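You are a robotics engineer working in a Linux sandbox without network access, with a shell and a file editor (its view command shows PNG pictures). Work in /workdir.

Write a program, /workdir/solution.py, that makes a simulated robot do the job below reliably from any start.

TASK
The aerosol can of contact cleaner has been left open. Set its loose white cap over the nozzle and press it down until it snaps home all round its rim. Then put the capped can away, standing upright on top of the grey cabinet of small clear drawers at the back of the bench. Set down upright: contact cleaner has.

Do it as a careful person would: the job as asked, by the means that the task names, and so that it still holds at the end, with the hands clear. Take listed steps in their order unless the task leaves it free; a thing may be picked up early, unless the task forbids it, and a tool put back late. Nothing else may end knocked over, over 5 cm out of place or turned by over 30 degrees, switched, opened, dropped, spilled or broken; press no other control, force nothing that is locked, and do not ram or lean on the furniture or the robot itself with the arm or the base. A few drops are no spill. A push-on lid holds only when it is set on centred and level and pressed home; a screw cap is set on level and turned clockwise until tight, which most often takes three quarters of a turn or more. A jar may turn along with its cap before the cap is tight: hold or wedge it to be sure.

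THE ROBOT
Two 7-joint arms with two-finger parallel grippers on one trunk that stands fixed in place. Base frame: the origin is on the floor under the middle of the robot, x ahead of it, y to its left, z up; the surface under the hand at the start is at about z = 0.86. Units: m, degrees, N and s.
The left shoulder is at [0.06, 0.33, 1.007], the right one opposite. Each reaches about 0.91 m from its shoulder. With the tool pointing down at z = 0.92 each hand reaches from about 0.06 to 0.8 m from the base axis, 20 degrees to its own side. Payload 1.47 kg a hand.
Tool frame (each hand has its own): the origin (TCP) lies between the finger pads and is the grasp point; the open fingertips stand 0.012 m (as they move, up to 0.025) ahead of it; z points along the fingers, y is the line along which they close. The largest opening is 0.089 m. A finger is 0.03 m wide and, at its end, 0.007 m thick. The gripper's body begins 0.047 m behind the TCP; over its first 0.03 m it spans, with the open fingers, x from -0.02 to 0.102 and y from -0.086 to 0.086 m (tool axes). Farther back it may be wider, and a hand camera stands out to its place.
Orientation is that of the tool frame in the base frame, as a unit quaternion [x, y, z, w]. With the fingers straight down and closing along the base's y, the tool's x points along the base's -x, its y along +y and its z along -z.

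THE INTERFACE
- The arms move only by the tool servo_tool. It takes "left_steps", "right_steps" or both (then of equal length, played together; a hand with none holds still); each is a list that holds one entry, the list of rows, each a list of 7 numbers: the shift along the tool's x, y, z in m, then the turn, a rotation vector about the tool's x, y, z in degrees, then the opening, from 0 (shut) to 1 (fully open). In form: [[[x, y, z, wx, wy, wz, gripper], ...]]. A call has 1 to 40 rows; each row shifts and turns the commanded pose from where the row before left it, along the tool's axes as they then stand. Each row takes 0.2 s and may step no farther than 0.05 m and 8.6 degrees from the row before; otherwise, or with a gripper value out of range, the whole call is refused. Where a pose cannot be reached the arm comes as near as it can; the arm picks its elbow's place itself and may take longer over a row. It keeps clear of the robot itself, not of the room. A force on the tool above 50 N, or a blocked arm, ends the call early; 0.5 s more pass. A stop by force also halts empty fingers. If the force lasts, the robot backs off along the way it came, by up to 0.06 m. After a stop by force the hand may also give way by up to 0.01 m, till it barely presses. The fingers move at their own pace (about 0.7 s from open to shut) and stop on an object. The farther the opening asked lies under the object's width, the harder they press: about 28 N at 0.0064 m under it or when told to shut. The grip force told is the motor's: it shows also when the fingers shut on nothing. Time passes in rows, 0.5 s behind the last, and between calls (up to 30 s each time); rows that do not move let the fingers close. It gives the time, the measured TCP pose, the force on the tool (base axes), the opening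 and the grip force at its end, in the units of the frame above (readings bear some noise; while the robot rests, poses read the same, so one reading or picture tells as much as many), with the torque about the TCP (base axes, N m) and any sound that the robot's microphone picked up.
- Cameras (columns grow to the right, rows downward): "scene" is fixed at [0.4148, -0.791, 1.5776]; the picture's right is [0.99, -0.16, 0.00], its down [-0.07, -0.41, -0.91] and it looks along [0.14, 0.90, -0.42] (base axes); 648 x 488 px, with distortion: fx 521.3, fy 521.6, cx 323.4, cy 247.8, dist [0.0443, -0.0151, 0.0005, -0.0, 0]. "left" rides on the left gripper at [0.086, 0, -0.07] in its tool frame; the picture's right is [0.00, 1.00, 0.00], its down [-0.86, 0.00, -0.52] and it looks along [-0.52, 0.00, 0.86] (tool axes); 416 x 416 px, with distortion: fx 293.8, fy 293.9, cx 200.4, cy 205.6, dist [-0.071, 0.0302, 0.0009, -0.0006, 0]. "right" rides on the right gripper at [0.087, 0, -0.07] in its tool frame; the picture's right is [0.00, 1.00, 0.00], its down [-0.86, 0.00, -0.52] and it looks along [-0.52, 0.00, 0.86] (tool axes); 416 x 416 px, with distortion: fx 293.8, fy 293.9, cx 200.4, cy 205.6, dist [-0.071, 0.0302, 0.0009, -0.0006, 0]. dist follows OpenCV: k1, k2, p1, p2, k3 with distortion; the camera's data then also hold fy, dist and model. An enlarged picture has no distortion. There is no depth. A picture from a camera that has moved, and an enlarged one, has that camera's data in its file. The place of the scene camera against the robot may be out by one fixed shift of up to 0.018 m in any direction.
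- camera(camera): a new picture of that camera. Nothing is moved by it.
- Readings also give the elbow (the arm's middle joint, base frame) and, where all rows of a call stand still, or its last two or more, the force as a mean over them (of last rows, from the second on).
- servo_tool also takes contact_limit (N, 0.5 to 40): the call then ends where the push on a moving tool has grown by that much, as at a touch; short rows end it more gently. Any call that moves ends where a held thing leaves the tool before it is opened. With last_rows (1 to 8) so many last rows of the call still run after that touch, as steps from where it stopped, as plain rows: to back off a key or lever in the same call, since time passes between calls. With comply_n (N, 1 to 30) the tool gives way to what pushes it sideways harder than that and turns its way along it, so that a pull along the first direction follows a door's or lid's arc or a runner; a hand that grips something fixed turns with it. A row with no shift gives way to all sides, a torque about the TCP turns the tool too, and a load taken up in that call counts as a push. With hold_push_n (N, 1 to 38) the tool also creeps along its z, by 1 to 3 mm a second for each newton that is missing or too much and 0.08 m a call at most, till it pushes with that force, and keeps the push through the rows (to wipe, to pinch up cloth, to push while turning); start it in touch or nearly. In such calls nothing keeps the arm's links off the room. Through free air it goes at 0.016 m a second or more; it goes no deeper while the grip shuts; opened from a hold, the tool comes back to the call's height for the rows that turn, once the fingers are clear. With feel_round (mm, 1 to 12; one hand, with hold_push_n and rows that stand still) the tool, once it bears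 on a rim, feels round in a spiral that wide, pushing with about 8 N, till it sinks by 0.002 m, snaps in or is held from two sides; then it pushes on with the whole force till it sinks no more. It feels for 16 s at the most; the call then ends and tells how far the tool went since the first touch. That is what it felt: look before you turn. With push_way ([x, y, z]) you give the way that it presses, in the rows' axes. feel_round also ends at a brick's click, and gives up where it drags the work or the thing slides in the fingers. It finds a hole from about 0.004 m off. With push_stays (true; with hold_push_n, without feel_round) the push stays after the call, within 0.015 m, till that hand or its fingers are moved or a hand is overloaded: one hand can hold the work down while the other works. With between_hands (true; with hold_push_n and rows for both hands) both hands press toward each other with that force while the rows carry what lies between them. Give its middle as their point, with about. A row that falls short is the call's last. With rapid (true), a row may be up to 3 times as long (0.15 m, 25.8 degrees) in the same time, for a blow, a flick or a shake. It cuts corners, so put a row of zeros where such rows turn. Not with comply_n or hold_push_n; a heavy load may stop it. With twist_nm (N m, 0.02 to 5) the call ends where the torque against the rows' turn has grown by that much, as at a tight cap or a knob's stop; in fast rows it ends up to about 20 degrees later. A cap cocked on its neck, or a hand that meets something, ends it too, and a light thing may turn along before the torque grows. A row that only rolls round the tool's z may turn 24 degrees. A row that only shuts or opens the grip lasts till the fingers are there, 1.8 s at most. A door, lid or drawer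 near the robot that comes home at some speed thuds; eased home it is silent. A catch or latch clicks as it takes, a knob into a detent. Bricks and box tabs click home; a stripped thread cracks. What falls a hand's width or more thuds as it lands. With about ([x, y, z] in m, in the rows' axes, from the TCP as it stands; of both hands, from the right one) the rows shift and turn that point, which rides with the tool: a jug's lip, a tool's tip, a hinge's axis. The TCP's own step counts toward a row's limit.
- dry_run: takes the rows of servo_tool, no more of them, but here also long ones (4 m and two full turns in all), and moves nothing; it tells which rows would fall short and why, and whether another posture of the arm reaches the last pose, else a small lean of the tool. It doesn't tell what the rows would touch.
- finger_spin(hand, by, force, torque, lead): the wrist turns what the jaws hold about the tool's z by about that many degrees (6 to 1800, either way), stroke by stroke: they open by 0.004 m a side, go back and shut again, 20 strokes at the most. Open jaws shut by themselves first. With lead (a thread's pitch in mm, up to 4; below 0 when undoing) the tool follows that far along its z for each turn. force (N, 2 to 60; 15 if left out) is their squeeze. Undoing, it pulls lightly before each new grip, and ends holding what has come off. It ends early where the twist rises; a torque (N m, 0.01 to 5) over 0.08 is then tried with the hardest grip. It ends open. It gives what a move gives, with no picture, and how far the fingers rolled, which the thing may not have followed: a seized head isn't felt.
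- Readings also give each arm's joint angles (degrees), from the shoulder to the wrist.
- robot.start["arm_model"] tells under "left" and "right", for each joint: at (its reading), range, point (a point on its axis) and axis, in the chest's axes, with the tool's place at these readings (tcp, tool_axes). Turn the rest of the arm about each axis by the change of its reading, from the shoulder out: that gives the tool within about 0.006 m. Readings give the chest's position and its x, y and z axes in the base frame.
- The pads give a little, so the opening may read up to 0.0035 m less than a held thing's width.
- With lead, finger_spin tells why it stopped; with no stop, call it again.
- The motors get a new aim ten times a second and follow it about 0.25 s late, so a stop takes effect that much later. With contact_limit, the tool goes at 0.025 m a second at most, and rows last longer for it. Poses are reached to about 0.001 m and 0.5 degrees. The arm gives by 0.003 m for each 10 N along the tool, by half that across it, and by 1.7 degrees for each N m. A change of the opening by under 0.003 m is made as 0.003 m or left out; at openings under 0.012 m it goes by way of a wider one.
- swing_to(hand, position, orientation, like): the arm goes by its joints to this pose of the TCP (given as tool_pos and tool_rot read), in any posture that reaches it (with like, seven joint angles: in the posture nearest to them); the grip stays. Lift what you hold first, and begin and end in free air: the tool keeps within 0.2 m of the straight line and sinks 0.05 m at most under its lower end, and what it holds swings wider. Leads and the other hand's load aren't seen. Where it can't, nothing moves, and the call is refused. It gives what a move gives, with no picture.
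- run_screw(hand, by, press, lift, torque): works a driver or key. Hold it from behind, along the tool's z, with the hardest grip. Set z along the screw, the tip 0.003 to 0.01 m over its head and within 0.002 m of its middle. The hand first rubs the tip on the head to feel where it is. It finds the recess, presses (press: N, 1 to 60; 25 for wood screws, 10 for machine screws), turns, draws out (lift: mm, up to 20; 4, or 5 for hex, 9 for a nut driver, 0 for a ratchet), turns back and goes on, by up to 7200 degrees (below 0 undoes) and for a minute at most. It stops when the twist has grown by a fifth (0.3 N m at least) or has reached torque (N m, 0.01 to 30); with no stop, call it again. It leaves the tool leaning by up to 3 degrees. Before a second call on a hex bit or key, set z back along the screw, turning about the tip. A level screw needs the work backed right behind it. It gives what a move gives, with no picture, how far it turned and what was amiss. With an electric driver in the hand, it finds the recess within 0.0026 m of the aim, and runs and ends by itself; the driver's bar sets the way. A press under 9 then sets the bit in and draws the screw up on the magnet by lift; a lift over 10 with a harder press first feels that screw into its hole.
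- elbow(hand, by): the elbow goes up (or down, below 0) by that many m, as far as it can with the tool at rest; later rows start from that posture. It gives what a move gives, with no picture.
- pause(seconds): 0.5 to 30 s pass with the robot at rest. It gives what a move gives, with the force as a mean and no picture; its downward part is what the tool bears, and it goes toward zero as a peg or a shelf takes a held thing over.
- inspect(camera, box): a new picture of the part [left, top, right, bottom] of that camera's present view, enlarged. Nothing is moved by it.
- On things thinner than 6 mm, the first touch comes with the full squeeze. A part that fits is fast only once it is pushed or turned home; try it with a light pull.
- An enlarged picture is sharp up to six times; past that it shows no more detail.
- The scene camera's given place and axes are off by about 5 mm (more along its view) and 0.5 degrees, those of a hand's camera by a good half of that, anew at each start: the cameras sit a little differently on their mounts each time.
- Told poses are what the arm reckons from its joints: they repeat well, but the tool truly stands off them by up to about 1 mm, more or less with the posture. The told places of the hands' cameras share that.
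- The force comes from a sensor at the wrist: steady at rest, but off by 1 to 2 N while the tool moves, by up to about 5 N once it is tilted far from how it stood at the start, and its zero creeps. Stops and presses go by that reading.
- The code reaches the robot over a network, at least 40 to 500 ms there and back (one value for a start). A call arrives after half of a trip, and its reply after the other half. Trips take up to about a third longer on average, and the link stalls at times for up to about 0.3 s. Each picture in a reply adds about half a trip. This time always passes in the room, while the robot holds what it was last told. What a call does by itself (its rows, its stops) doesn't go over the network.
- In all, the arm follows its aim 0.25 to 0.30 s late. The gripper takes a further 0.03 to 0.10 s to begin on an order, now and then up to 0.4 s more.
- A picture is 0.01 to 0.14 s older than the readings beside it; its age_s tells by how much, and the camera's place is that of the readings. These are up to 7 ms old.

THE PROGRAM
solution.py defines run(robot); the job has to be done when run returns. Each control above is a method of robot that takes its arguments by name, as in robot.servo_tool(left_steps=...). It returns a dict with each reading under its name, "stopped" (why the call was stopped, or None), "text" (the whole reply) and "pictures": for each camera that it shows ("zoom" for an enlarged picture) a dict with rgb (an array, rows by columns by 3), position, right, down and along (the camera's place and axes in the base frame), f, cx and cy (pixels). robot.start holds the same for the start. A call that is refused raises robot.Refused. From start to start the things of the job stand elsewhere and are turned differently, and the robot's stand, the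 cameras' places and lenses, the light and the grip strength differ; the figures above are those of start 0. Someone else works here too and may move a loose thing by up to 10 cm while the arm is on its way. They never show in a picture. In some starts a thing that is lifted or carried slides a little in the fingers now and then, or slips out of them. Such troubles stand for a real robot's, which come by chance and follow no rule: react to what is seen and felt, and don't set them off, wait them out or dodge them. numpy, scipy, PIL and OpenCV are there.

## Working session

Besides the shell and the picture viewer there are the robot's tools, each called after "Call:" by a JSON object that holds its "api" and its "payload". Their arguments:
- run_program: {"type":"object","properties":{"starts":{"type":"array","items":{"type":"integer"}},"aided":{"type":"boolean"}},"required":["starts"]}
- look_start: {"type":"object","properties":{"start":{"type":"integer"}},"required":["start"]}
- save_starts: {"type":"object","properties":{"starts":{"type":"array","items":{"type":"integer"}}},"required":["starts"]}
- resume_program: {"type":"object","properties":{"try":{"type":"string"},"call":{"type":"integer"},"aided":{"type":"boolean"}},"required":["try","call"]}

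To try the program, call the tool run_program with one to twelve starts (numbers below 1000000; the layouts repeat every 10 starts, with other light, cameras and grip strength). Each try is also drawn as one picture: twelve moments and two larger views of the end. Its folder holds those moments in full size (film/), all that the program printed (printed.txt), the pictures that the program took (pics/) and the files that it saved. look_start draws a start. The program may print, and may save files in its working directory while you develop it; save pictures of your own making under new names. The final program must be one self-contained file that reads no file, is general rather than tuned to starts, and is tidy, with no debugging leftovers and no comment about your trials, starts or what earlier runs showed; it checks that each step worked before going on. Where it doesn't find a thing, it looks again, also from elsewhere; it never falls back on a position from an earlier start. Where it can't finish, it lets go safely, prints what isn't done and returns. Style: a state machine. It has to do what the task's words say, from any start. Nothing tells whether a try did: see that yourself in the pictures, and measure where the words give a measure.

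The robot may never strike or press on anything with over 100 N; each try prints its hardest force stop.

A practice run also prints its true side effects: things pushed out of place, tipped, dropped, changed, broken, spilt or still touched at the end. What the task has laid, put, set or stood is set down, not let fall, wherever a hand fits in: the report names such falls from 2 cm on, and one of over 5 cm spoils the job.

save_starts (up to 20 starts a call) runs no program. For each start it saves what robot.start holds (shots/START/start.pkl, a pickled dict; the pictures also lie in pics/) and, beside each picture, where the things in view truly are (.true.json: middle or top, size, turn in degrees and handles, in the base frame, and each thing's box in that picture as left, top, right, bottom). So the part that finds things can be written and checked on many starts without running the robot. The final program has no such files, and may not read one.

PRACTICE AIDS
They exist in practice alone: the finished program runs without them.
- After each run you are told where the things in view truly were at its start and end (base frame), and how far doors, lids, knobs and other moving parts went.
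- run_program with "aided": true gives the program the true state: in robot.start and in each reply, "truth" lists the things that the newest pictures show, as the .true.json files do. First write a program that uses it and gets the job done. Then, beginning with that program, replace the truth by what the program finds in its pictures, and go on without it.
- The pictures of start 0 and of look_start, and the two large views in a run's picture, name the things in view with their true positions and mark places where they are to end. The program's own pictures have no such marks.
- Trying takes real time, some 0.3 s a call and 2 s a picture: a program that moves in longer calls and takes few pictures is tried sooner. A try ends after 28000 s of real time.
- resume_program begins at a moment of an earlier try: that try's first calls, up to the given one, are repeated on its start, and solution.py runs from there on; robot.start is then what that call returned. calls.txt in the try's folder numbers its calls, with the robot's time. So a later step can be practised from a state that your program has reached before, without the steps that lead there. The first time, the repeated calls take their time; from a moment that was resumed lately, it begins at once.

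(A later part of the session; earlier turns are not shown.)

Call:
{"api": "run_program", "payload": {"starts": [100,101,102,103,104,105,106,107,108,109], "aided": true}}

```text
start 100: the program ran to its end; ended at 100 s after 60 calls; force stops 0; side effects: none; picture: runs/020_start100/film.png
truly, at the start (base frame, m): contact cleaner can middle [0.374, 0.024, 0.941], turned 51.0 degrees; small parts cabinet top top [0.864, 0.055, 1.16], turned -90.0 degrees
truly, at the end (base frame, m): contact cleaner can middle [0.841, -0.063, 1.241], turned -6.0 degrees; small parts cabinet top top [0.864, 0.055, 1.16], turned -90.0 degrees; lid middle [0.841, -0.063, 1.313], turned -147.0 degrees; tape measure middle [0.879, -0.37, 1.301], turned -90.0 degrees; top right small parts cabinet drawer middle [0.859, -0.09, 1.108], slid to 0.0 (shut 0.0, open 0.125); adjustable spanner middle [0.914, -0.183, 1.567], turned -175.0 degrees; top third small parts cabinet drawer middle [0.859, 0.007, 1.108], slid to 0.0 (shut 0.0, open 0.125); second right small parts cabinet drawer middle [0.859, -0.09, 1.035], slid to 0.0 (shut 0.0, open 0.125); stubby screwdriver middle [0.879, -0.53, 1.284], turned -90.0 degrees; insulating tape middle [0.836, 0.166, 1.329], turned -71.0 degrees; second third small parts cabinet drawer middle [0.859, 0.007, 1.035], slid to 0.0 (shut 0.0, open 0.125); top second small parts cabinet drawer middle [0.859, 0.104, 1.108], slid to 0.0 (shut 0.0, open 0.125); third right small parts cabinet drawer middle [0.859, -0.09, 0.962], slid to 0.0 (shut 0.0, open 0.125); sponge middle [0.46, 0.48, 0.876]
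truly, parts that move: joint yoke turns from -40 (shut) to 40 (open) degrees: 2.2 at the start, 2.2 to 2.2 on the way, 2.2 at the end; input selector turns from -55 (shut) to 55 (open) degrees: -55 at the start, -55 to -55 on the way, -55 at the end; top right small parts cabinet drawer slides from 0 (shut) to 125 (open) mm: 0 at the start, 0 to 0 on the way, 0 at the end; top third small parts cabinet drawer slides from 0 (shut) to 125 (open) mm: 0 at the start, 0 to 0 on the way, 0 at the end; second right small parts cabinet drawer slides from 0 (shut) to 125 (open) mm: 0 at the start, 0 to 0 on the way, 0 at the end; second third small parts cabinet drawer slides from 0 (shut) to 125 (open) mm: 0 at the start, 0 to 0 on the way, 0 at the end; top second small parts cabinet drawer slides from 0 (shut) to 125 (open) mm: 0 at the start, 0 to 0 on the way, 0 at the end; third right small parts cabinet drawer slides from 0 (shut) to 125 (open) mm: 0 at the start, 0 to 0 on the way, 0 at the end

start 101: the program ran to its end; ended at 111 s after 63 calls; force stops 0; side effects: none; picture: runs/020_start101/film.png
truly, at the start (base frame, m): contact cleaner can middle [0.249, 0.077, 0.941], turned -129.0 degrees; small parts cabinet top top [0.864, 0.105, 1.16], turned -90.0 degrees
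truly, at the end (base frame, m): contact cleaner can middle [0.842, -0.018, 1.241], turned 157.0 degrees; small parts cabinet top top [0.864, 0.105, 1.16], turned -90.0 degrees; lid middle [0.842, -0.018, 1.313], turned -160.0 degrees; tape measure middle [0.879, -0.32, 1.301], turned -90.0 degrees; top right small parts cabinet drawer middle [0.859, -0.041, 1.108], slid to 0.0 (shut 0.0, open 0.125); spanner middle [0.91, -0.385, 1.379], turned 168.0 degrees; adjustable spanner middle [0.914, -0.133, 1.567], turned -175.0 degrees; stubby screwdriver middle [0.879, -0.48, 1.284], turned -90.0 degrees; spanner middle [0.91, -0.309, 1.582], turned 168.0 degrees; top third small parts cabinet drawer middle [0.859, 0.056, 1.108], slid to 0.0 (shut 0.0, open 0.125); second right small parts cabinet drawer middle [0.859, -0.041, 1.035], slid to 0.0 (shut 0.0, open 0.125); second third small parts cabinet drawer middle [0.859, 0.056, 1.035], slid to 0.0 (shut 0.0, open 0.125); insulating tape middle [0.836, 0.216, 1.329], turned -71.0 degrees; test key middle [0.622, -0.228, 0.901], slid to -0.0 (shut 0.0, open 0.002); third right small parts cabinet drawer middle [0.859, -0.041, 0.962], slid to 0.0 (shut 0.0, open 0.125); top second small parts cabinet drawer middle [0.859, 0.153, 1.108], slid to 0.0 (shut 0.0, open 0.125)
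truly, parts that move: joint yoke turns from -40 (shut) to 40 (open) degrees: 2.2 at the start, 2.2 to 2.2 on the way, 2.2 at the end; input selector turns from -55 (shut) to 55 (open) degrees: -55 at the start, -55 to -55 on the way, -55 at the end; test key slides from 0 (shut) to 2 (open) mm: -0 at the start, -0 to -0 on the way, -0 at the end; top right small parts cabinet drawer slides from 0 (shut) to 125 (open) mm: 0 at the start, 0 to 0 on the way, 0 at the end; top third small parts cabinet drawer slides from 0 (shut) to 125 (open) mm: 0 at the start, 0 to 0 on the way, 0 at the end; second right small parts cabinet drawer slides from 0 (shut) to 125 (open) mm: 0 at the start, 0 to 0 on the way, 0 at the end; second third small parts cabinet drawer slides from 0 (shut) to 125 (open) mm: 0 at the start, 0 to 0 on the way, 0 at the end; top second small parts cabinet drawer slides from 0 (shut) to 125 (open) mm: 0 at the start, 0 to 0 on the way, 0 at the end

start 102: the program ran to its end; ended at 100 s after 60 calls; force stops 0; side effects: none; picture: runs/020_start102/film.png
truly, at the start (base frame, m): contact cleaner can middle [0.218, 0.051, 0.941], turned -70.0 degrees; small parts cabinet top top [0.864, 0.055, 1.16], turned -90.0 degrees; drive pulley middle [0.45, 0.285, 0.867], turned -90.0 degrees; brass gear middle [0.48, 0.34, 0.866], turned -90.0 degrees; sponge middle [0.46, 0.48, 0.876]; nylon pinion middle [0.51, 0.275, 0.866], turned -90.0 degrees; stripped tape transport middle [0.465, 0.2, 0.868], turned -87.0 degrees
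truly, at the end (base frame, m): contact cleaner can middle [0.845, -0.067, 1.241], turned -155.0 degrees; small parts cabinet top top [0.864, 0.055, 1.16], turned -90.0 degrees; lid middle [0.845, -0.067, 1.313], turned -175.0 degrees; tape measure middle [0.879, -0.37, 1.301], turned -90.0 degrees; top right small parts cabinet drawer middle [0.859, -0.091, 1.108], slid to 0.0 (shut 0.0, open 0.125); adjustable spanner middle [0.914, -0.183, 1.567], turned -175.0 degrees; top third small parts cabinet drawer middle [0.859, 0.006, 1.108], slid to 0.0 (shut 0.0, open 0.125); second right small parts cabinet drawer middle [0.859, -0.091, 1.035], slid to 0.0 (shut 0.0, open 0.125); second third small parts cabinet drawer middle [0.859, 0.006, 1.035], slid to 0.0 (shut 0.0, open 0.125); insulating tape middle [0.836, 0.166, 1.329], turned -71.0 degrees; third right small parts cabinet drawer middle [0.859, -0.091, 0.962], slid to 0.0 (shut 0.0, open 0.125); top second small parts cabinet drawer middle [0.859, 0.103, 1.108], slid to 0.0 (shut 0.0, open 0.125); sponge middle [0.46, 0.48, 0.876]
truly, parts that move: joint yoke turns from -40 (shut) to 40 (open) degrees: 2.2 at the start, 2.2 to 2.2 on the way, 2.2 at the end; input selector turns from -55 (shut) to 55 (open) degrees: -55 at the start, -55 to -55 on the way, -55 at the end; top right small parts cabinet drawer slides from 0 (shut) to 125 (open) mm: 0 at the start, 0 to 0 on the way, 0 at the end; top third small parts cabinet drawer slides from 0 (shut) to 125 (open) mm: 0 at the start, 0 to 0 on the way, 0 at the end; second right small parts cabinet drawer slides from 0 (shut) to 125 (open) mm: 0 at the start, 0 to 0 on the way, 0 at the end; second third small parts cabinet drawer slides from 0 (shut) to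 125 (open) mm: 0 at the start, 0 to 0 on the way, 0 at the end; top second small parts cabinet drawer slides from 0 (shut) to 125 (open) mm: 0 at the start, 0 to 0 on the way, 0 at the end; third right small parts cabinet drawer slides from 0 (shut) to 125 (open) mm: 0 at the start, 0 to 0 on the way, 0 at the end

start 103: the program ran to its end; ended at 101 s after 59 calls; force stops 0; side effects: none; picture: runs/020_start103/film.png
truly, at the start (base frame, m): contact cleaner can middle [0.394, 0.059, 0.941], turned -10.0 degrees; small parts cabinet top top [0.864, 0.055, 1.16], turned -90.0 degrees
truly, at the end (base frame, m): contact cleaner can middle [0.837, -0.069, 1.241], turned -68.0 degrees; small parts cabinet top top [0.864, 0.055, 1.16], turned -90.0 degrees; lid middle [0.837, -0.069, 1.314], turned -147.0 degrees; top right small parts cabinet drawer middle [0.859, -0.091, 1.108], slid to 0.0 (shut 0.0, open 0.125); adjustable spanner middle [0.914, -0.183, 1.567], turned -175.0 degrees; top third small parts cabinet drawer middle [0.859, 0.006, 1.108], slid to 0.0 (shut 0.0, open 0.125); second right small parts cabinet drawer middle [0.859, -0.091, 1.035], slid to 0.0 (shut 0.0, open 0.125); insulating tape middle [0.836, 0.166, 1.329], turned -71.0 degrees; second third small parts cabinet drawer middle [0.859, 0.006, 1.035], slid to 0.0 (shut 0.0, open 0.125); test key middle [0.622, -0.278, 0.901], slid to -0.0 (shut 0.0, open 0.002); top second small parts cabinet drawer middle [0.859, 0.103, 1.108], slid to 0.0 (shut 0.0, open 0.125); third right small parts cabinet drawer middle [0.859, -0.091, 0.962], slid to 0.0 (shut 0.0, open 0.125); sponge middle [0.46, 0.48, 0.876]
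truly, parts that move: joint yoke turns from -40 (shut) to 40 (open) degrees: 2.2 at the start, 2.2 to 2.2 on the way, 2.2 at the end; input selector turns from -55 (shut) to 55 (open) degrees: -55 at the start, -55 to -55 on the way, -55 at the end; top right small parts cabinet drawer slides from 0 (shut) to 125 (open) mm: 0 at the start, 0 to 0 on the way, 0 at the end; top third small parts cabinet drawer slides from 0 (shut) to 125 (open) mm: 0 at the start, 0 to 0 on the way, 0 at the end; second right small parts cabinet drawer slides from 0 (shut) to 125 (open) mm: 0 at the start, 0 to 0 on the way, 0 at the end; second third small parts cabinet drawer slides from 0 (shut) to 125 (open) mm: 0 at the start, 0 to 0 on the way, 0 at the end; top second small parts cabinet drawer slides from 0 (shut) to 125 (open) mm: 0 at the start, 0 to 0 on the way, 0 at the end; third right small parts cabinet drawer slides from 0 (shut) to 125 (open) mm: 0 at the start, 0 to 0 on the way, 0 at the end

start 104: the program ran to its end; ended at 450 s after 236 calls; force stops 0; side effects: lubricant can tipped; lubricant can on the floor; lubricant can/cap on the floor; picture: runs/020_start104/film.png
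truly, at the start (base frame, m): contact cleaner can middle [0.192, -0.016, 0.941], turned 11.0 degrees; small parts cabinet top top [0.864, 0.005, 1.16], turned -90.0 degrees; sponge middle [0.46, 0.43, 0.876]; drive pulley middle [0.45, 0.235, 0.867], turned -90.0 degrees; brass gear middle [0.48, 0.29, 0.866], turned -90.0 degrees; nylon pinion middle [0.51, 0.225, 0.866], turned -90.0 degrees; stripped tape transport middle [0.465, 0.15, 0.868], turned -87.0 degrees; bath lid middle [0.518, 0.66, 0.992], turned to -0.0 degrees (shut 0.0, open 100.0)
truly, at the end (base frame, m): small parts cabinet top top [0.864, 0.005, 1.16], turned -90.0 degrees; tape measure middle [0.879, -0.42, 1.301], turned -90.0 degrees; adjustable spanner middle [0.914, -0.233, 1.567], turned -175.0 degrees; top right small parts cabinet drawer middle [0.859, -0.141, 1.108], slid to 0.0 (shut 0.0, open 0.125); new M5 x 21 screw middle [0.816, -0.157, 1.022], turned 103.0 degrees; sponge middle [0.46, 0.43, 0.876]; new M5 x 21 screw middle [0.814, -0.125, 1.022], turned -136.0 degrees
truly, parts that move: bath lid turns from 0 (shut) to 100 (open) degrees: -0 at the start, -0 to -0 on the way, -0 at the end; joint yoke turns from -40 (shut) to 40 (open) degrees: 2.2 at the start, 2.2 to 2.2 on the way, 2.2 at the end; input selector turns from -55 (shut) to 55 (open) degrees: -55 at the start, -55 to -55 on the way, -55 at the end; volume knob turns from -135 (shut) to 135 (open) degrees: -135 at the start, -135 to -135 on the way, -135 at the end; dryer start key slides from 0 (shut) to 2 (open) mm: -0 at the start, -0 to -0 on the way, -0 at the end; dryer door turns from 0 (shut) to 110 (open) degrees: 0 at the start, 0 to 0 on the way, 0 at the end; top right small parts cabinet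 drawer slides from 0 (shut) to 125 (open) mm: 0 at the start, 0 to 0 on the way, 0 at the end; test key slides from 0 (shut) to 2 (open) mm: -0 at the start, -0 to -0 on the way, -0 at the end
carry_can: the held thing slipped out of the fingers
stand_can_up stand_can_up: the held thing slipped out of the fingers
stand_can_up bears True
carry_can: the held thing slipped out of the fingers
visit_cabinet check_result: the can is not seen standing on the cabinet
visit_cabinet check_result: the can is not seen standing on the cabinet
visit_cabinet check_result: the can is not seen standing on the cabinet
visit_cabinet check_result: the can is not seen standing on the cabinet
visit_cabinet check_result: the can is not seen standing on the cabinet
Not done: the can does not stand on the cabinet.

start 105: the program ran to its end; ended at 98 s after 59 calls; force stops 0; side effects: none; picture: runs/020_start105/film.png
truly, at the start (base frame, m): contact cleaner can middle [0.379, 0.041, 0.941], turned 22.0 degrees; small parts cabinet top top [0.864, 0.055, 1.16], turned -90.0 degrees; drive pulley middle [0.45, 0.285, 0.867], turned -90.0 degrees; brass gear middle [0.48, 0.34, 0.866], turned -90.0 degrees; sponge middle [0.46, 0.48, 0.876]; nylon pinion middle [0.51, 0.275, 0.866], turned -90.0 degrees; stripped tape transport middle [0.465, 0.2, 0.868], turned -87.0 degrees
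truly, at the end (base frame, m): contact cleaner can middle [0.834, -0.065, 1.241], turned -40.0 degrees; small parts cabinet top top [0.864, 0.055, 1.16], turned -90.0 degrees; lid middle [0.834, -0.065, 1.313], turned -152.0 degrees; tape measure middle [0.879, -0.37, 1.301], turned -90.0 degrees; top right small parts cabinet drawer middle [0.859, -0.091, 1.108], slid to 0.0 (shut 0.0, open 0.125); spanner middle [0.91, -0.435, 1.379], turned 168.0 degrees; adjustable spanner middle [0.914, -0.183, 1.567], turned -175.0 degrees; top third small parts cabinet drawer middle [0.859, 0.006, 1.108], slid to 0.0 (shut 0.0, open 0.125); second right small parts cabinet drawer middle [0.859, -0.091, 1.035], slid to 0.0 (shut 0.0, open 0.125); stubby screwdriver middle [0.879, -0.53, 1.284], turned -90.0 degrees; spanner middle [0.909, -0.359, 1.582], turned 168.0 degrees; second third small parts cabinet drawer middle [0.859, 0.006, 1.035], slid to 0.0 (shut 0.0, open 0.125); insulating tape middle [0.836, 0.166, 1.329], turned -71.0 degrees; test key middle [0.622, -0.278, 0.901], slid to -0.0 (shut 0.0, open 0.002); top second small parts cabinet drawer middle [0.859, 0.103, 1.108], slid to 0.0 (shut 0.0, open 0.125); third right small parts cabinet drawer middle [0.859, -0.091, 0.962], slid to 0.0 (shut 0.0, open 0.125)
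truly, parts that move: joint yoke turns from -40 (shut) to 40 (open) degrees: 2.2 at the start, 2.2 to 2.2 on the way, 2.2 at the end; input selector turns from -55 (shut) to 55 (open) degrees: -55 at the start, -55 to -55 on the way, -55 at the end; test key slides from 0 (shut) to 2 (open) mm: -0 at the start, -0 to -0 on the way, -0 at the end; top right small parts cabinet drawer slides from 0 (shut) to 125 (open) mm: 0 at the start, 0 to 0 on the way, 0 at the end; top third small parts cabinet drawer slides from 0 (shut) to 125 (open) mm: 0 at the start, 0 to 0 on the way, 0 at the end; second right small parts cabinet drawer slides from 0 (shut) to 125 (open) mm: 0 at the start, 0 to 0 on the way, 0 at the end; second third small parts cabinet drawer slides from 0 (shut) to 125 (open) mm: 0 at the start, 0 to 0 on the way, 0 at the end; top second small parts cabinet drawer slides from 0 (shut) to 125 (open) mm: 0 at the start, 0 to 0 on the way, 0 at the end

start 106: the program ran to its end; ended at 98 s after 58 calls; force stops 0; side effects: none; picture: runs/020_start106/film.png
truly, at the start (base frame, m): contact cleaner can middle [0.238, -0.008, 0.941], turned 32.0 degrees; small parts cabinet top top [0.864, 0.005, 1.16], turned -90.0 degrees; sponge middle [0.46, 0.43, 0.876]; drive pulley middle [0.45, 0.235, 0.867], turned -90.0 degrees; brass gear middle [0.48, 0.29, 0.866], turned -90.0 degrees; nylon pinion middle [0.51, 0.225, 0.866], turned -90.0 degrees; stripped tape transport middle [0.465, 0.15, 0.868], turned -87.0 degrees; bath lid middle [0.518, 0.66, 0.992], turned to -0.0 degrees (shut 0.0, open 100.0)
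truly, at the end (base frame, m): contact cleaner can middle [0.846, -0.119, 1.241], turned -48.0 degrees; small parts cabinet top top [0.864, 0.005, 1.16], turned -90.0 degrees; lid middle [0.846, -0.119, 1.313], turned -173.0 degrees; tape measure middle [0.879, -0.42, 1.301], turned -90.0 degrees; top right small parts cabinet drawer middle [0.859, -0.141, 1.108], slid to 0.0 (shut 0.0, open 0.125); adjustable spanner middle [0.914, -0.233, 1.567], turned -175.0 degrees; top third small parts cabinet drawer middle [0.859, -0.044, 1.108], slid to 0.0 (shut 0.0, open 0.125); second right small parts cabinet drawer middle [0.859, -0.141, 1.035], slid to 0.0 (shut 0.0, open 0.125); insulating tape middle [0.836, 0.116, 1.329], turned -71.0 degrees; second third small parts cabinet drawer middle [0.859, -0.044, 1.035], slid to 0.0 (shut 0.0, open 0.125); top second small parts cabinet drawer middle [0.859, 0.053, 1.108], slid to 0.0 (shut 0.0, open 0.125); sponge middle [0.46, 0.43, 0.876]; third right small parts cabinet drawer middle [0.859, -0.141, 0.962], slid to 0.0 (shut 0.0, open 0.125)
truly, parts that move: bath lid turns from 0 (shut) to 100 (open) degrees: -0 at the start, -0 to -0 on the way, -0 at the end; joint yoke turns from -40 (shut) to 40 (open) degrees: 2.2 at the start, 2.2 to 2.2 on the way, 2.2 at the end; input selector turns from -55 (shut) to 55 (open) degrees: -55 at the start, -55 to -55 on the way, -55 at the end; top right small parts cabinet drawer slides from 0 (shut) to 125 (open) mm: 0 at the start, 0 to 0 on the way, 0 at the end; top third small parts cabinet drawer slides from 0 (shut) to 125 (open) mm: 0 at the start, 0 to 0 on the way, 0 at the end; second right small parts cabinet drawer slides from 0 (shut) to 125 (open) mm: 0 at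 the start, 0 to 0 on the way, 0 at the end; second third small parts cabinet drawer slides from 0 (shut) to 125 (open) mm: 0 at the start, 0 to 0 on the way, 0 at the end; top second small parts cabinet drawer slides from 0 (shut) to 125 (open) mm: 0 at the start, 0 to 0 on the way, 0 at the end

start 107: the program ran to its end; ended at 222 s after 121 calls; force stops 0; side effects: screw was pushed out of place; screw was pushed out of place; joint was pushed out of place; picture: runs/020_start107/film.png
truly, at the start (base frame, m): contact cleaner can middle [0.257, 0.133, 0.941], turned 84.0 degrees; small parts cabinet top top [0.864, 0.105, 1.16], turned -90.0 degrees; input valve middle [0.535, -0.38, 0.954], turned -90.0 degrees; driver valve middle [0.535, -0.435, 0.96], turned -90.0 degrees; output valve middle [0.535, -0.49, 0.969], turned -90.0 degrees; input selector middle [0.475, -0.37, 0.891], turned to -55.0 degrees (shut -55.0, open 55.0); volume knob middle [0.475, -0.435, 0.891], turned to -135.0 degrees (shut -135.0, open 135.0); flat screwdriver middle [0.425, -0.48, 0.875], turned -87.0 degrees; felt oil applicator middle [0.23, -0.51, 0.886], turned -90.0 degrees; screw dish middle [0.485, -0.17, 0.881], turned -90.0 degrees; tin of oiled felt middle [0.33, -0.555, 0.866], turned -90.0 degrees; lid middle [0.29, -0.07, 0.883], turned -90.0 degrees; valve amplifier middle [0.579, -0.48, 0.924], turned -90.0 degrees; red terminal thumb nut middle [0.52, -0.605, 0.935], turned -90.0 degrees; dummy load middle [0.542, -0.59, 0.928], turned -90.0 degrees
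truly, at the end (base frame, m): contact cleaner can middle [0.836, -0.016, 1.241], turned 10.0 degrees; small parts cabinet top top [0.864, 0.105, 1.16], turned -90.0 degrees; lid middle [0.836, -0.016, 1.313], turned -165.0 degrees; tape measure middle [0.879, -0.32, 1.301], turned -90.0 degrees; top right small parts cabinet drawer middle [0.859, -0.04, 1.108], slid to 0.0 (shut 0.0, open 0.125); adjustable spanner middle [0.914, -0.133, 1.567], turned -175.0 degrees; top third small parts cabinet drawer middle [0.859, 0.057, 1.108], slid to 0.0 (shut 0.0, open 0.125); second right small parts cabinet drawer middle [0.859, -0.04, 1.035], slid to 0.0 (shut 0.0, open 0.125); second third small parts cabinet drawer middle [0.859, 0.057, 1.035], slid to 0.0 (shut 0.0, open 0.125); insulating tape middle [0.836, 0.216, 1.329], turned -71.0 degrees; test key middle [0.622, -0.228, 0.901], slid to -0.0 (shut 0.0, open 0.002); third right small parts cabinet drawer middle [0.859, -0.04, 0.962], slid to 0.0 (shut 0.0, open 0.125); top second small parts cabinet drawer middle [0.859, 0.154, 1.108], slid to 0.0 (shut 0.0, open 0.125); drive pulley middle [0.45, 0.335, 0.867], turned -90.0 degrees; input valve middle [0.535, -0.38, 0.954], turned -90.0 degrees
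truly, parts that move: input selector turns from -55 (shut) to 55 (open) degrees: -55 at the start, -55 to -55 on the way, -55 at the end; volume knob turns from -135 (shut) to 135 (open) degrees: -135 at the start, -135 to -135 on the way, -135 at the end; joint yoke turns from -40 (shut) to 40 (open) degrees: 2.2 at the start, 2.2 to 10.8 on the way, 10.8 at the end; test key slides from 0 (shut) to 2 (open) mm: -0 at the start, -0 to -0 on the way, -0 at the end; top right small parts cabinet drawer slides from 0 (shut) to 125 (open) mm: 0 at the start, 0 to 0 on the way, 0 at the end; top third small parts cabinet drawer slides from 0 (shut) to 125 (open) mm: 0 at the start, 0 to 0 on the way, 0 at the end; second right small parts cabinet drawer slides from 0 (shut) to 125 (open) mm: 0 at the start, 0 to 0 on the way, 0 at the end; second third small parts cabinet drawer slides from 0 (shut) to 125 (open) mm: 0 at the start, 0 to 0 on the way, 0 at the end
carry_can: the held thing slipped out of the fingers
stand_can_up bears True

start 108: the program ran to its end; ended at 98 s after 63 calls; force stops 0; side effects: none; picture: runs/020_start108/film.png
truly, at the start (base frame, m): contact cleaner can middle [0.276, 0.081, 0.941], turned -67.0 degrees; small parts cabinet top top [0.864, 0.105, 1.16], turned -90.0 degrees
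truly, at the end (base frame, m): contact cleaner can middle [0.839, -0.014, 1.241], turned -146.0 degrees; small parts cabinet top top [0.864, 0.105, 1.16], turned -90.0 degrees; lid middle [0.839, -0.014, 1.313], turned -165.0 degrees; tape measure middle [0.879, -0.32, 1.301], turned -90.0 degrees; top right small parts cabinet drawer middle [0.859, -0.041, 1.108], slid to 0.0 (shut 0.0, open 0.125); adjustable spanner middle [0.914, -0.133, 1.567], turned -175.0 degrees; top third small parts cabinet drawer middle [0.859, 0.056, 1.108], slid to 0.0 (shut 0.0, open 0.125); second right small parts cabinet drawer middle [0.859, -0.041, 1.035], slid to 0.0 (shut 0.0, open 0.125); second third small parts cabinet drawer middle [0.859, 0.056, 1.035], slid to 0.0 (shut 0.0, open 0.125); insulating tape middle [0.836, 0.216, 1.329], turned -71.0 degrees; test key middle [0.622, -0.228, 0.901], slid to -0.0 (shut 0.0, open 0.002); third right small parts cabinet drawer middle [0.859, -0.041, 0.962], slid to 0.0 (shut 0.0, open 0.125); top second small parts cabinet drawer middle [0.859, 0.153, 1.108], slid to 0.0 (shut 0.0, open 0.125); drive pulley middle [0.45, 0.335, 0.867], turned -90.0 degrees; input valve middle [0.535, -0.38, 0.954], turned -90.0 degrees
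truly, parts that move: joint yoke turns from -40 (shut) to 40 (open) degrees: 2.2 at the start, 2.2 to 2.2 on the way, 2.2 at the end; input selector turns from -55 (shut) to 55 (open) degrees: -55 at the start, -55 to -55 on the way, -55 at the end; test key slides from 0 (shut) to 2 (open) mm: -0 at the start, -0 to -0 on the way, -0 at the end; top right small parts cabinet drawer slides from 0 (shut) to 125 (open) mm: 0 at the start, 0 to 0 on the way, 0 at the end; top third small parts cabinet drawer slides from 0 (shut) to 125 (open) mm: 0 at the start, 0 to 0 on the way, 0 at the end; second right small parts cabinet drawer slides from 0 (shut) to 125 (open) mm: 0 at the start, 0 to 0 on the way, 0 at the end; second third small parts cabinet drawer slides from 0 (shut) to 125 (open) mm: 0 at the start, 0 to 0 on the way, 0 at the end; top second small parts cabinet drawer slides from 0 (shut) to 125 (open) mm: 0 at the start, 0 to 0 on the way, 0 at the end

start 109: the program ran to its end; ended at 112 s after 62 calls; force stops 0; side effects: none; picture: runs/020_start109/film.png
truly, at the start (base frame, m): contact cleaner can middle [0.353, 0.06, 0.941], turned 89.0 degrees; small parts cabinet top top [0.864, 0.055, 1.16], turned -90.0 degrees
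truly, at the end (base frame, m): contact cleaner can middle [0.843, -0.063, 1.241], turned 24.0 degrees; small parts cabinet top top [0.864, 0.055, 1.16], turned -90.0 degrees; tape measure middle [0.879, -0.37, 1.301], turned -90.0 degrees; lid middle [0.843, -0.063, 1.313], turned -154.0 degrees; adjustable spanner middle [0.914, -0.183, 1.567], turned -175.0 degrees; top right small parts cabinet drawer middle [0.859, -0.09, 1.108], slid to 0.0 (shut 0.0, open 0.125); sponge middle [0.46, 0.48, 0.876]; input valve middle [0.535, -0.43, 0.954], turned -90.0 degrees
truly, parts that move: joint yoke turns from -40 (shut) to 40 (open) degrees: 2.2 at the start, 2.2 to 2.2 on the way, 2.2 at the end; input selector turns from -55 (shut) to 55 (open) degrees: -55 at the start, -55 to -55 on the way, -55 at the end; test key slides from 0 (shut) to 2 (open) mm: -0 at the start, -0 to -0 on the way, -0 at the end; top right small parts cabinet drawer slides from 0 (shut) to 125 (open) mm: 0 at the start, 0 to 0 on the way, 0 at the end; top third small parts cabinet drawer slides from 0 (shut) to 125 (open) mm: 0 at the start, 0 to 0 on the way, 0 at the end; second right small parts cabinet drawer slides from 0 (shut) to 125 (open) mm: 0 at the start, 0 to 0 on the way, 0 at the end; second third small parts cabinet drawer slides from 0 (shut) to 125 (open) mm: 0 at the start, 0 to 0 on the way, 0 at the end; top second small parts cabinet drawer slides from 0 (shut) to 125 (open) mm: 0 at the start, 0 to 0 on the way, 0 at the end
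```

```bash
cd /workdir; for r in 104 107; do echo "-- $r"; sed -n '/== carry_can/,$p' runs/020_start$r/log.txt | grep -v "^ dry\|  see" | sed -E 's/ q=\[[^]]*\]//; s/ F=\[[^]]*\]//; s/\(.lid.[^)]*\)//' | awk '/^ pic/{ $1=""; if ($0==last) next; last=$0} {print}' | grep -E "^==|^!!|con|STOP|heard|free" | cut -c1-105 | head -$([ $r = 104 ] && echo 40 || echo 16); done
```

```text
-- 104
== carry_can r
 83s servo r [ 0.3678 -0.0816  1.1577] w=0.0 g=18.8 STOP heard: thud, thud
!! carry_can: the held thing slipped out of the fingers
== stand_back r
== survey r
 ('con', [0.352, -0.21, 0.893], 90)
== stand_can_up r
  free_spot [ 0.34  -0.13   0.955]
 110s swing r [ 0.3092 -0.1337  1.1162] w=0.0 g=19.2 STOP heard: thud
!! stand_can_up: the held thing slipped out of the fingers
== stand_back r
== survey r
 ('con', [0.333, -0.06, 0.893], 90)
== stand_can_up r
  free_spot [ 0.31  -0.13   0.955]
== put_back r
 137s servo r [ 0.3101 -0.1311  0.9815] w=0.0655 g=24.9 STOP
== stand_back r
== survey r
 ('con', [0.307, -0.121, 0.941], 0)
== press_cap r
 158s servo r [ 0.3073 -0.1189  1.0607] w=0.0 g=19.2 STOP
 173s servo r [ 0.3078 -0.1202  1.0188] w=0.0655 g=15.3 STOP
== survey r
== take_can r
== carry_can r
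 195s servo r [ 0.4806 -0.1612  1.1816] w=0.0 g=20.5 STOP heard: thud
!! carry_can: the held thing slipped out of the fingers
== stand_back r
 196s servo r [ 0.4806 -0.1614  1.182 ] w=0.0887 g=0.0  heard: thud, thud
 197s servo r [ 0.4806 -0.1614  1.182 ] w=0.0887 g=0.0  heard: thud
== survey r
 ('con', [-0.024, -0.883, 0.033], 90)
== visit_cabinet l
== check_result r
!! check_result: the can is not seen standing on the cabinet
== stand_back r
== survey r
== visit_cabinet l
== check_result r
-- 107
== carry_can r
 98s servo r [0.4049 0.049  1.1516] w=0.0 g=22.3 STOP heard: thud
!! carry_can: the held thing slipped out of the fingers
== stand_back r
== survey r
 ('con', [0.469, 0.13, 0.898], 88)
== stand_can_up r
  free_spot [0.31  0.14  0.955]
== put_back l
 133s servo l [0.3096 0.1401 0.9524] w=0.0647 g=27.9 STOP
== stand_back l
== survey l
 ('con', [0.309, 0.14, 0.941], 0)
== press_cap r
 164s servo r [0.3097 0.1408 1.06  ] w=0.0 g=22.0 STOP
 182s servo r [0.3103 0.141  1.019 ] w=0.066 g=27.4 STOP
```

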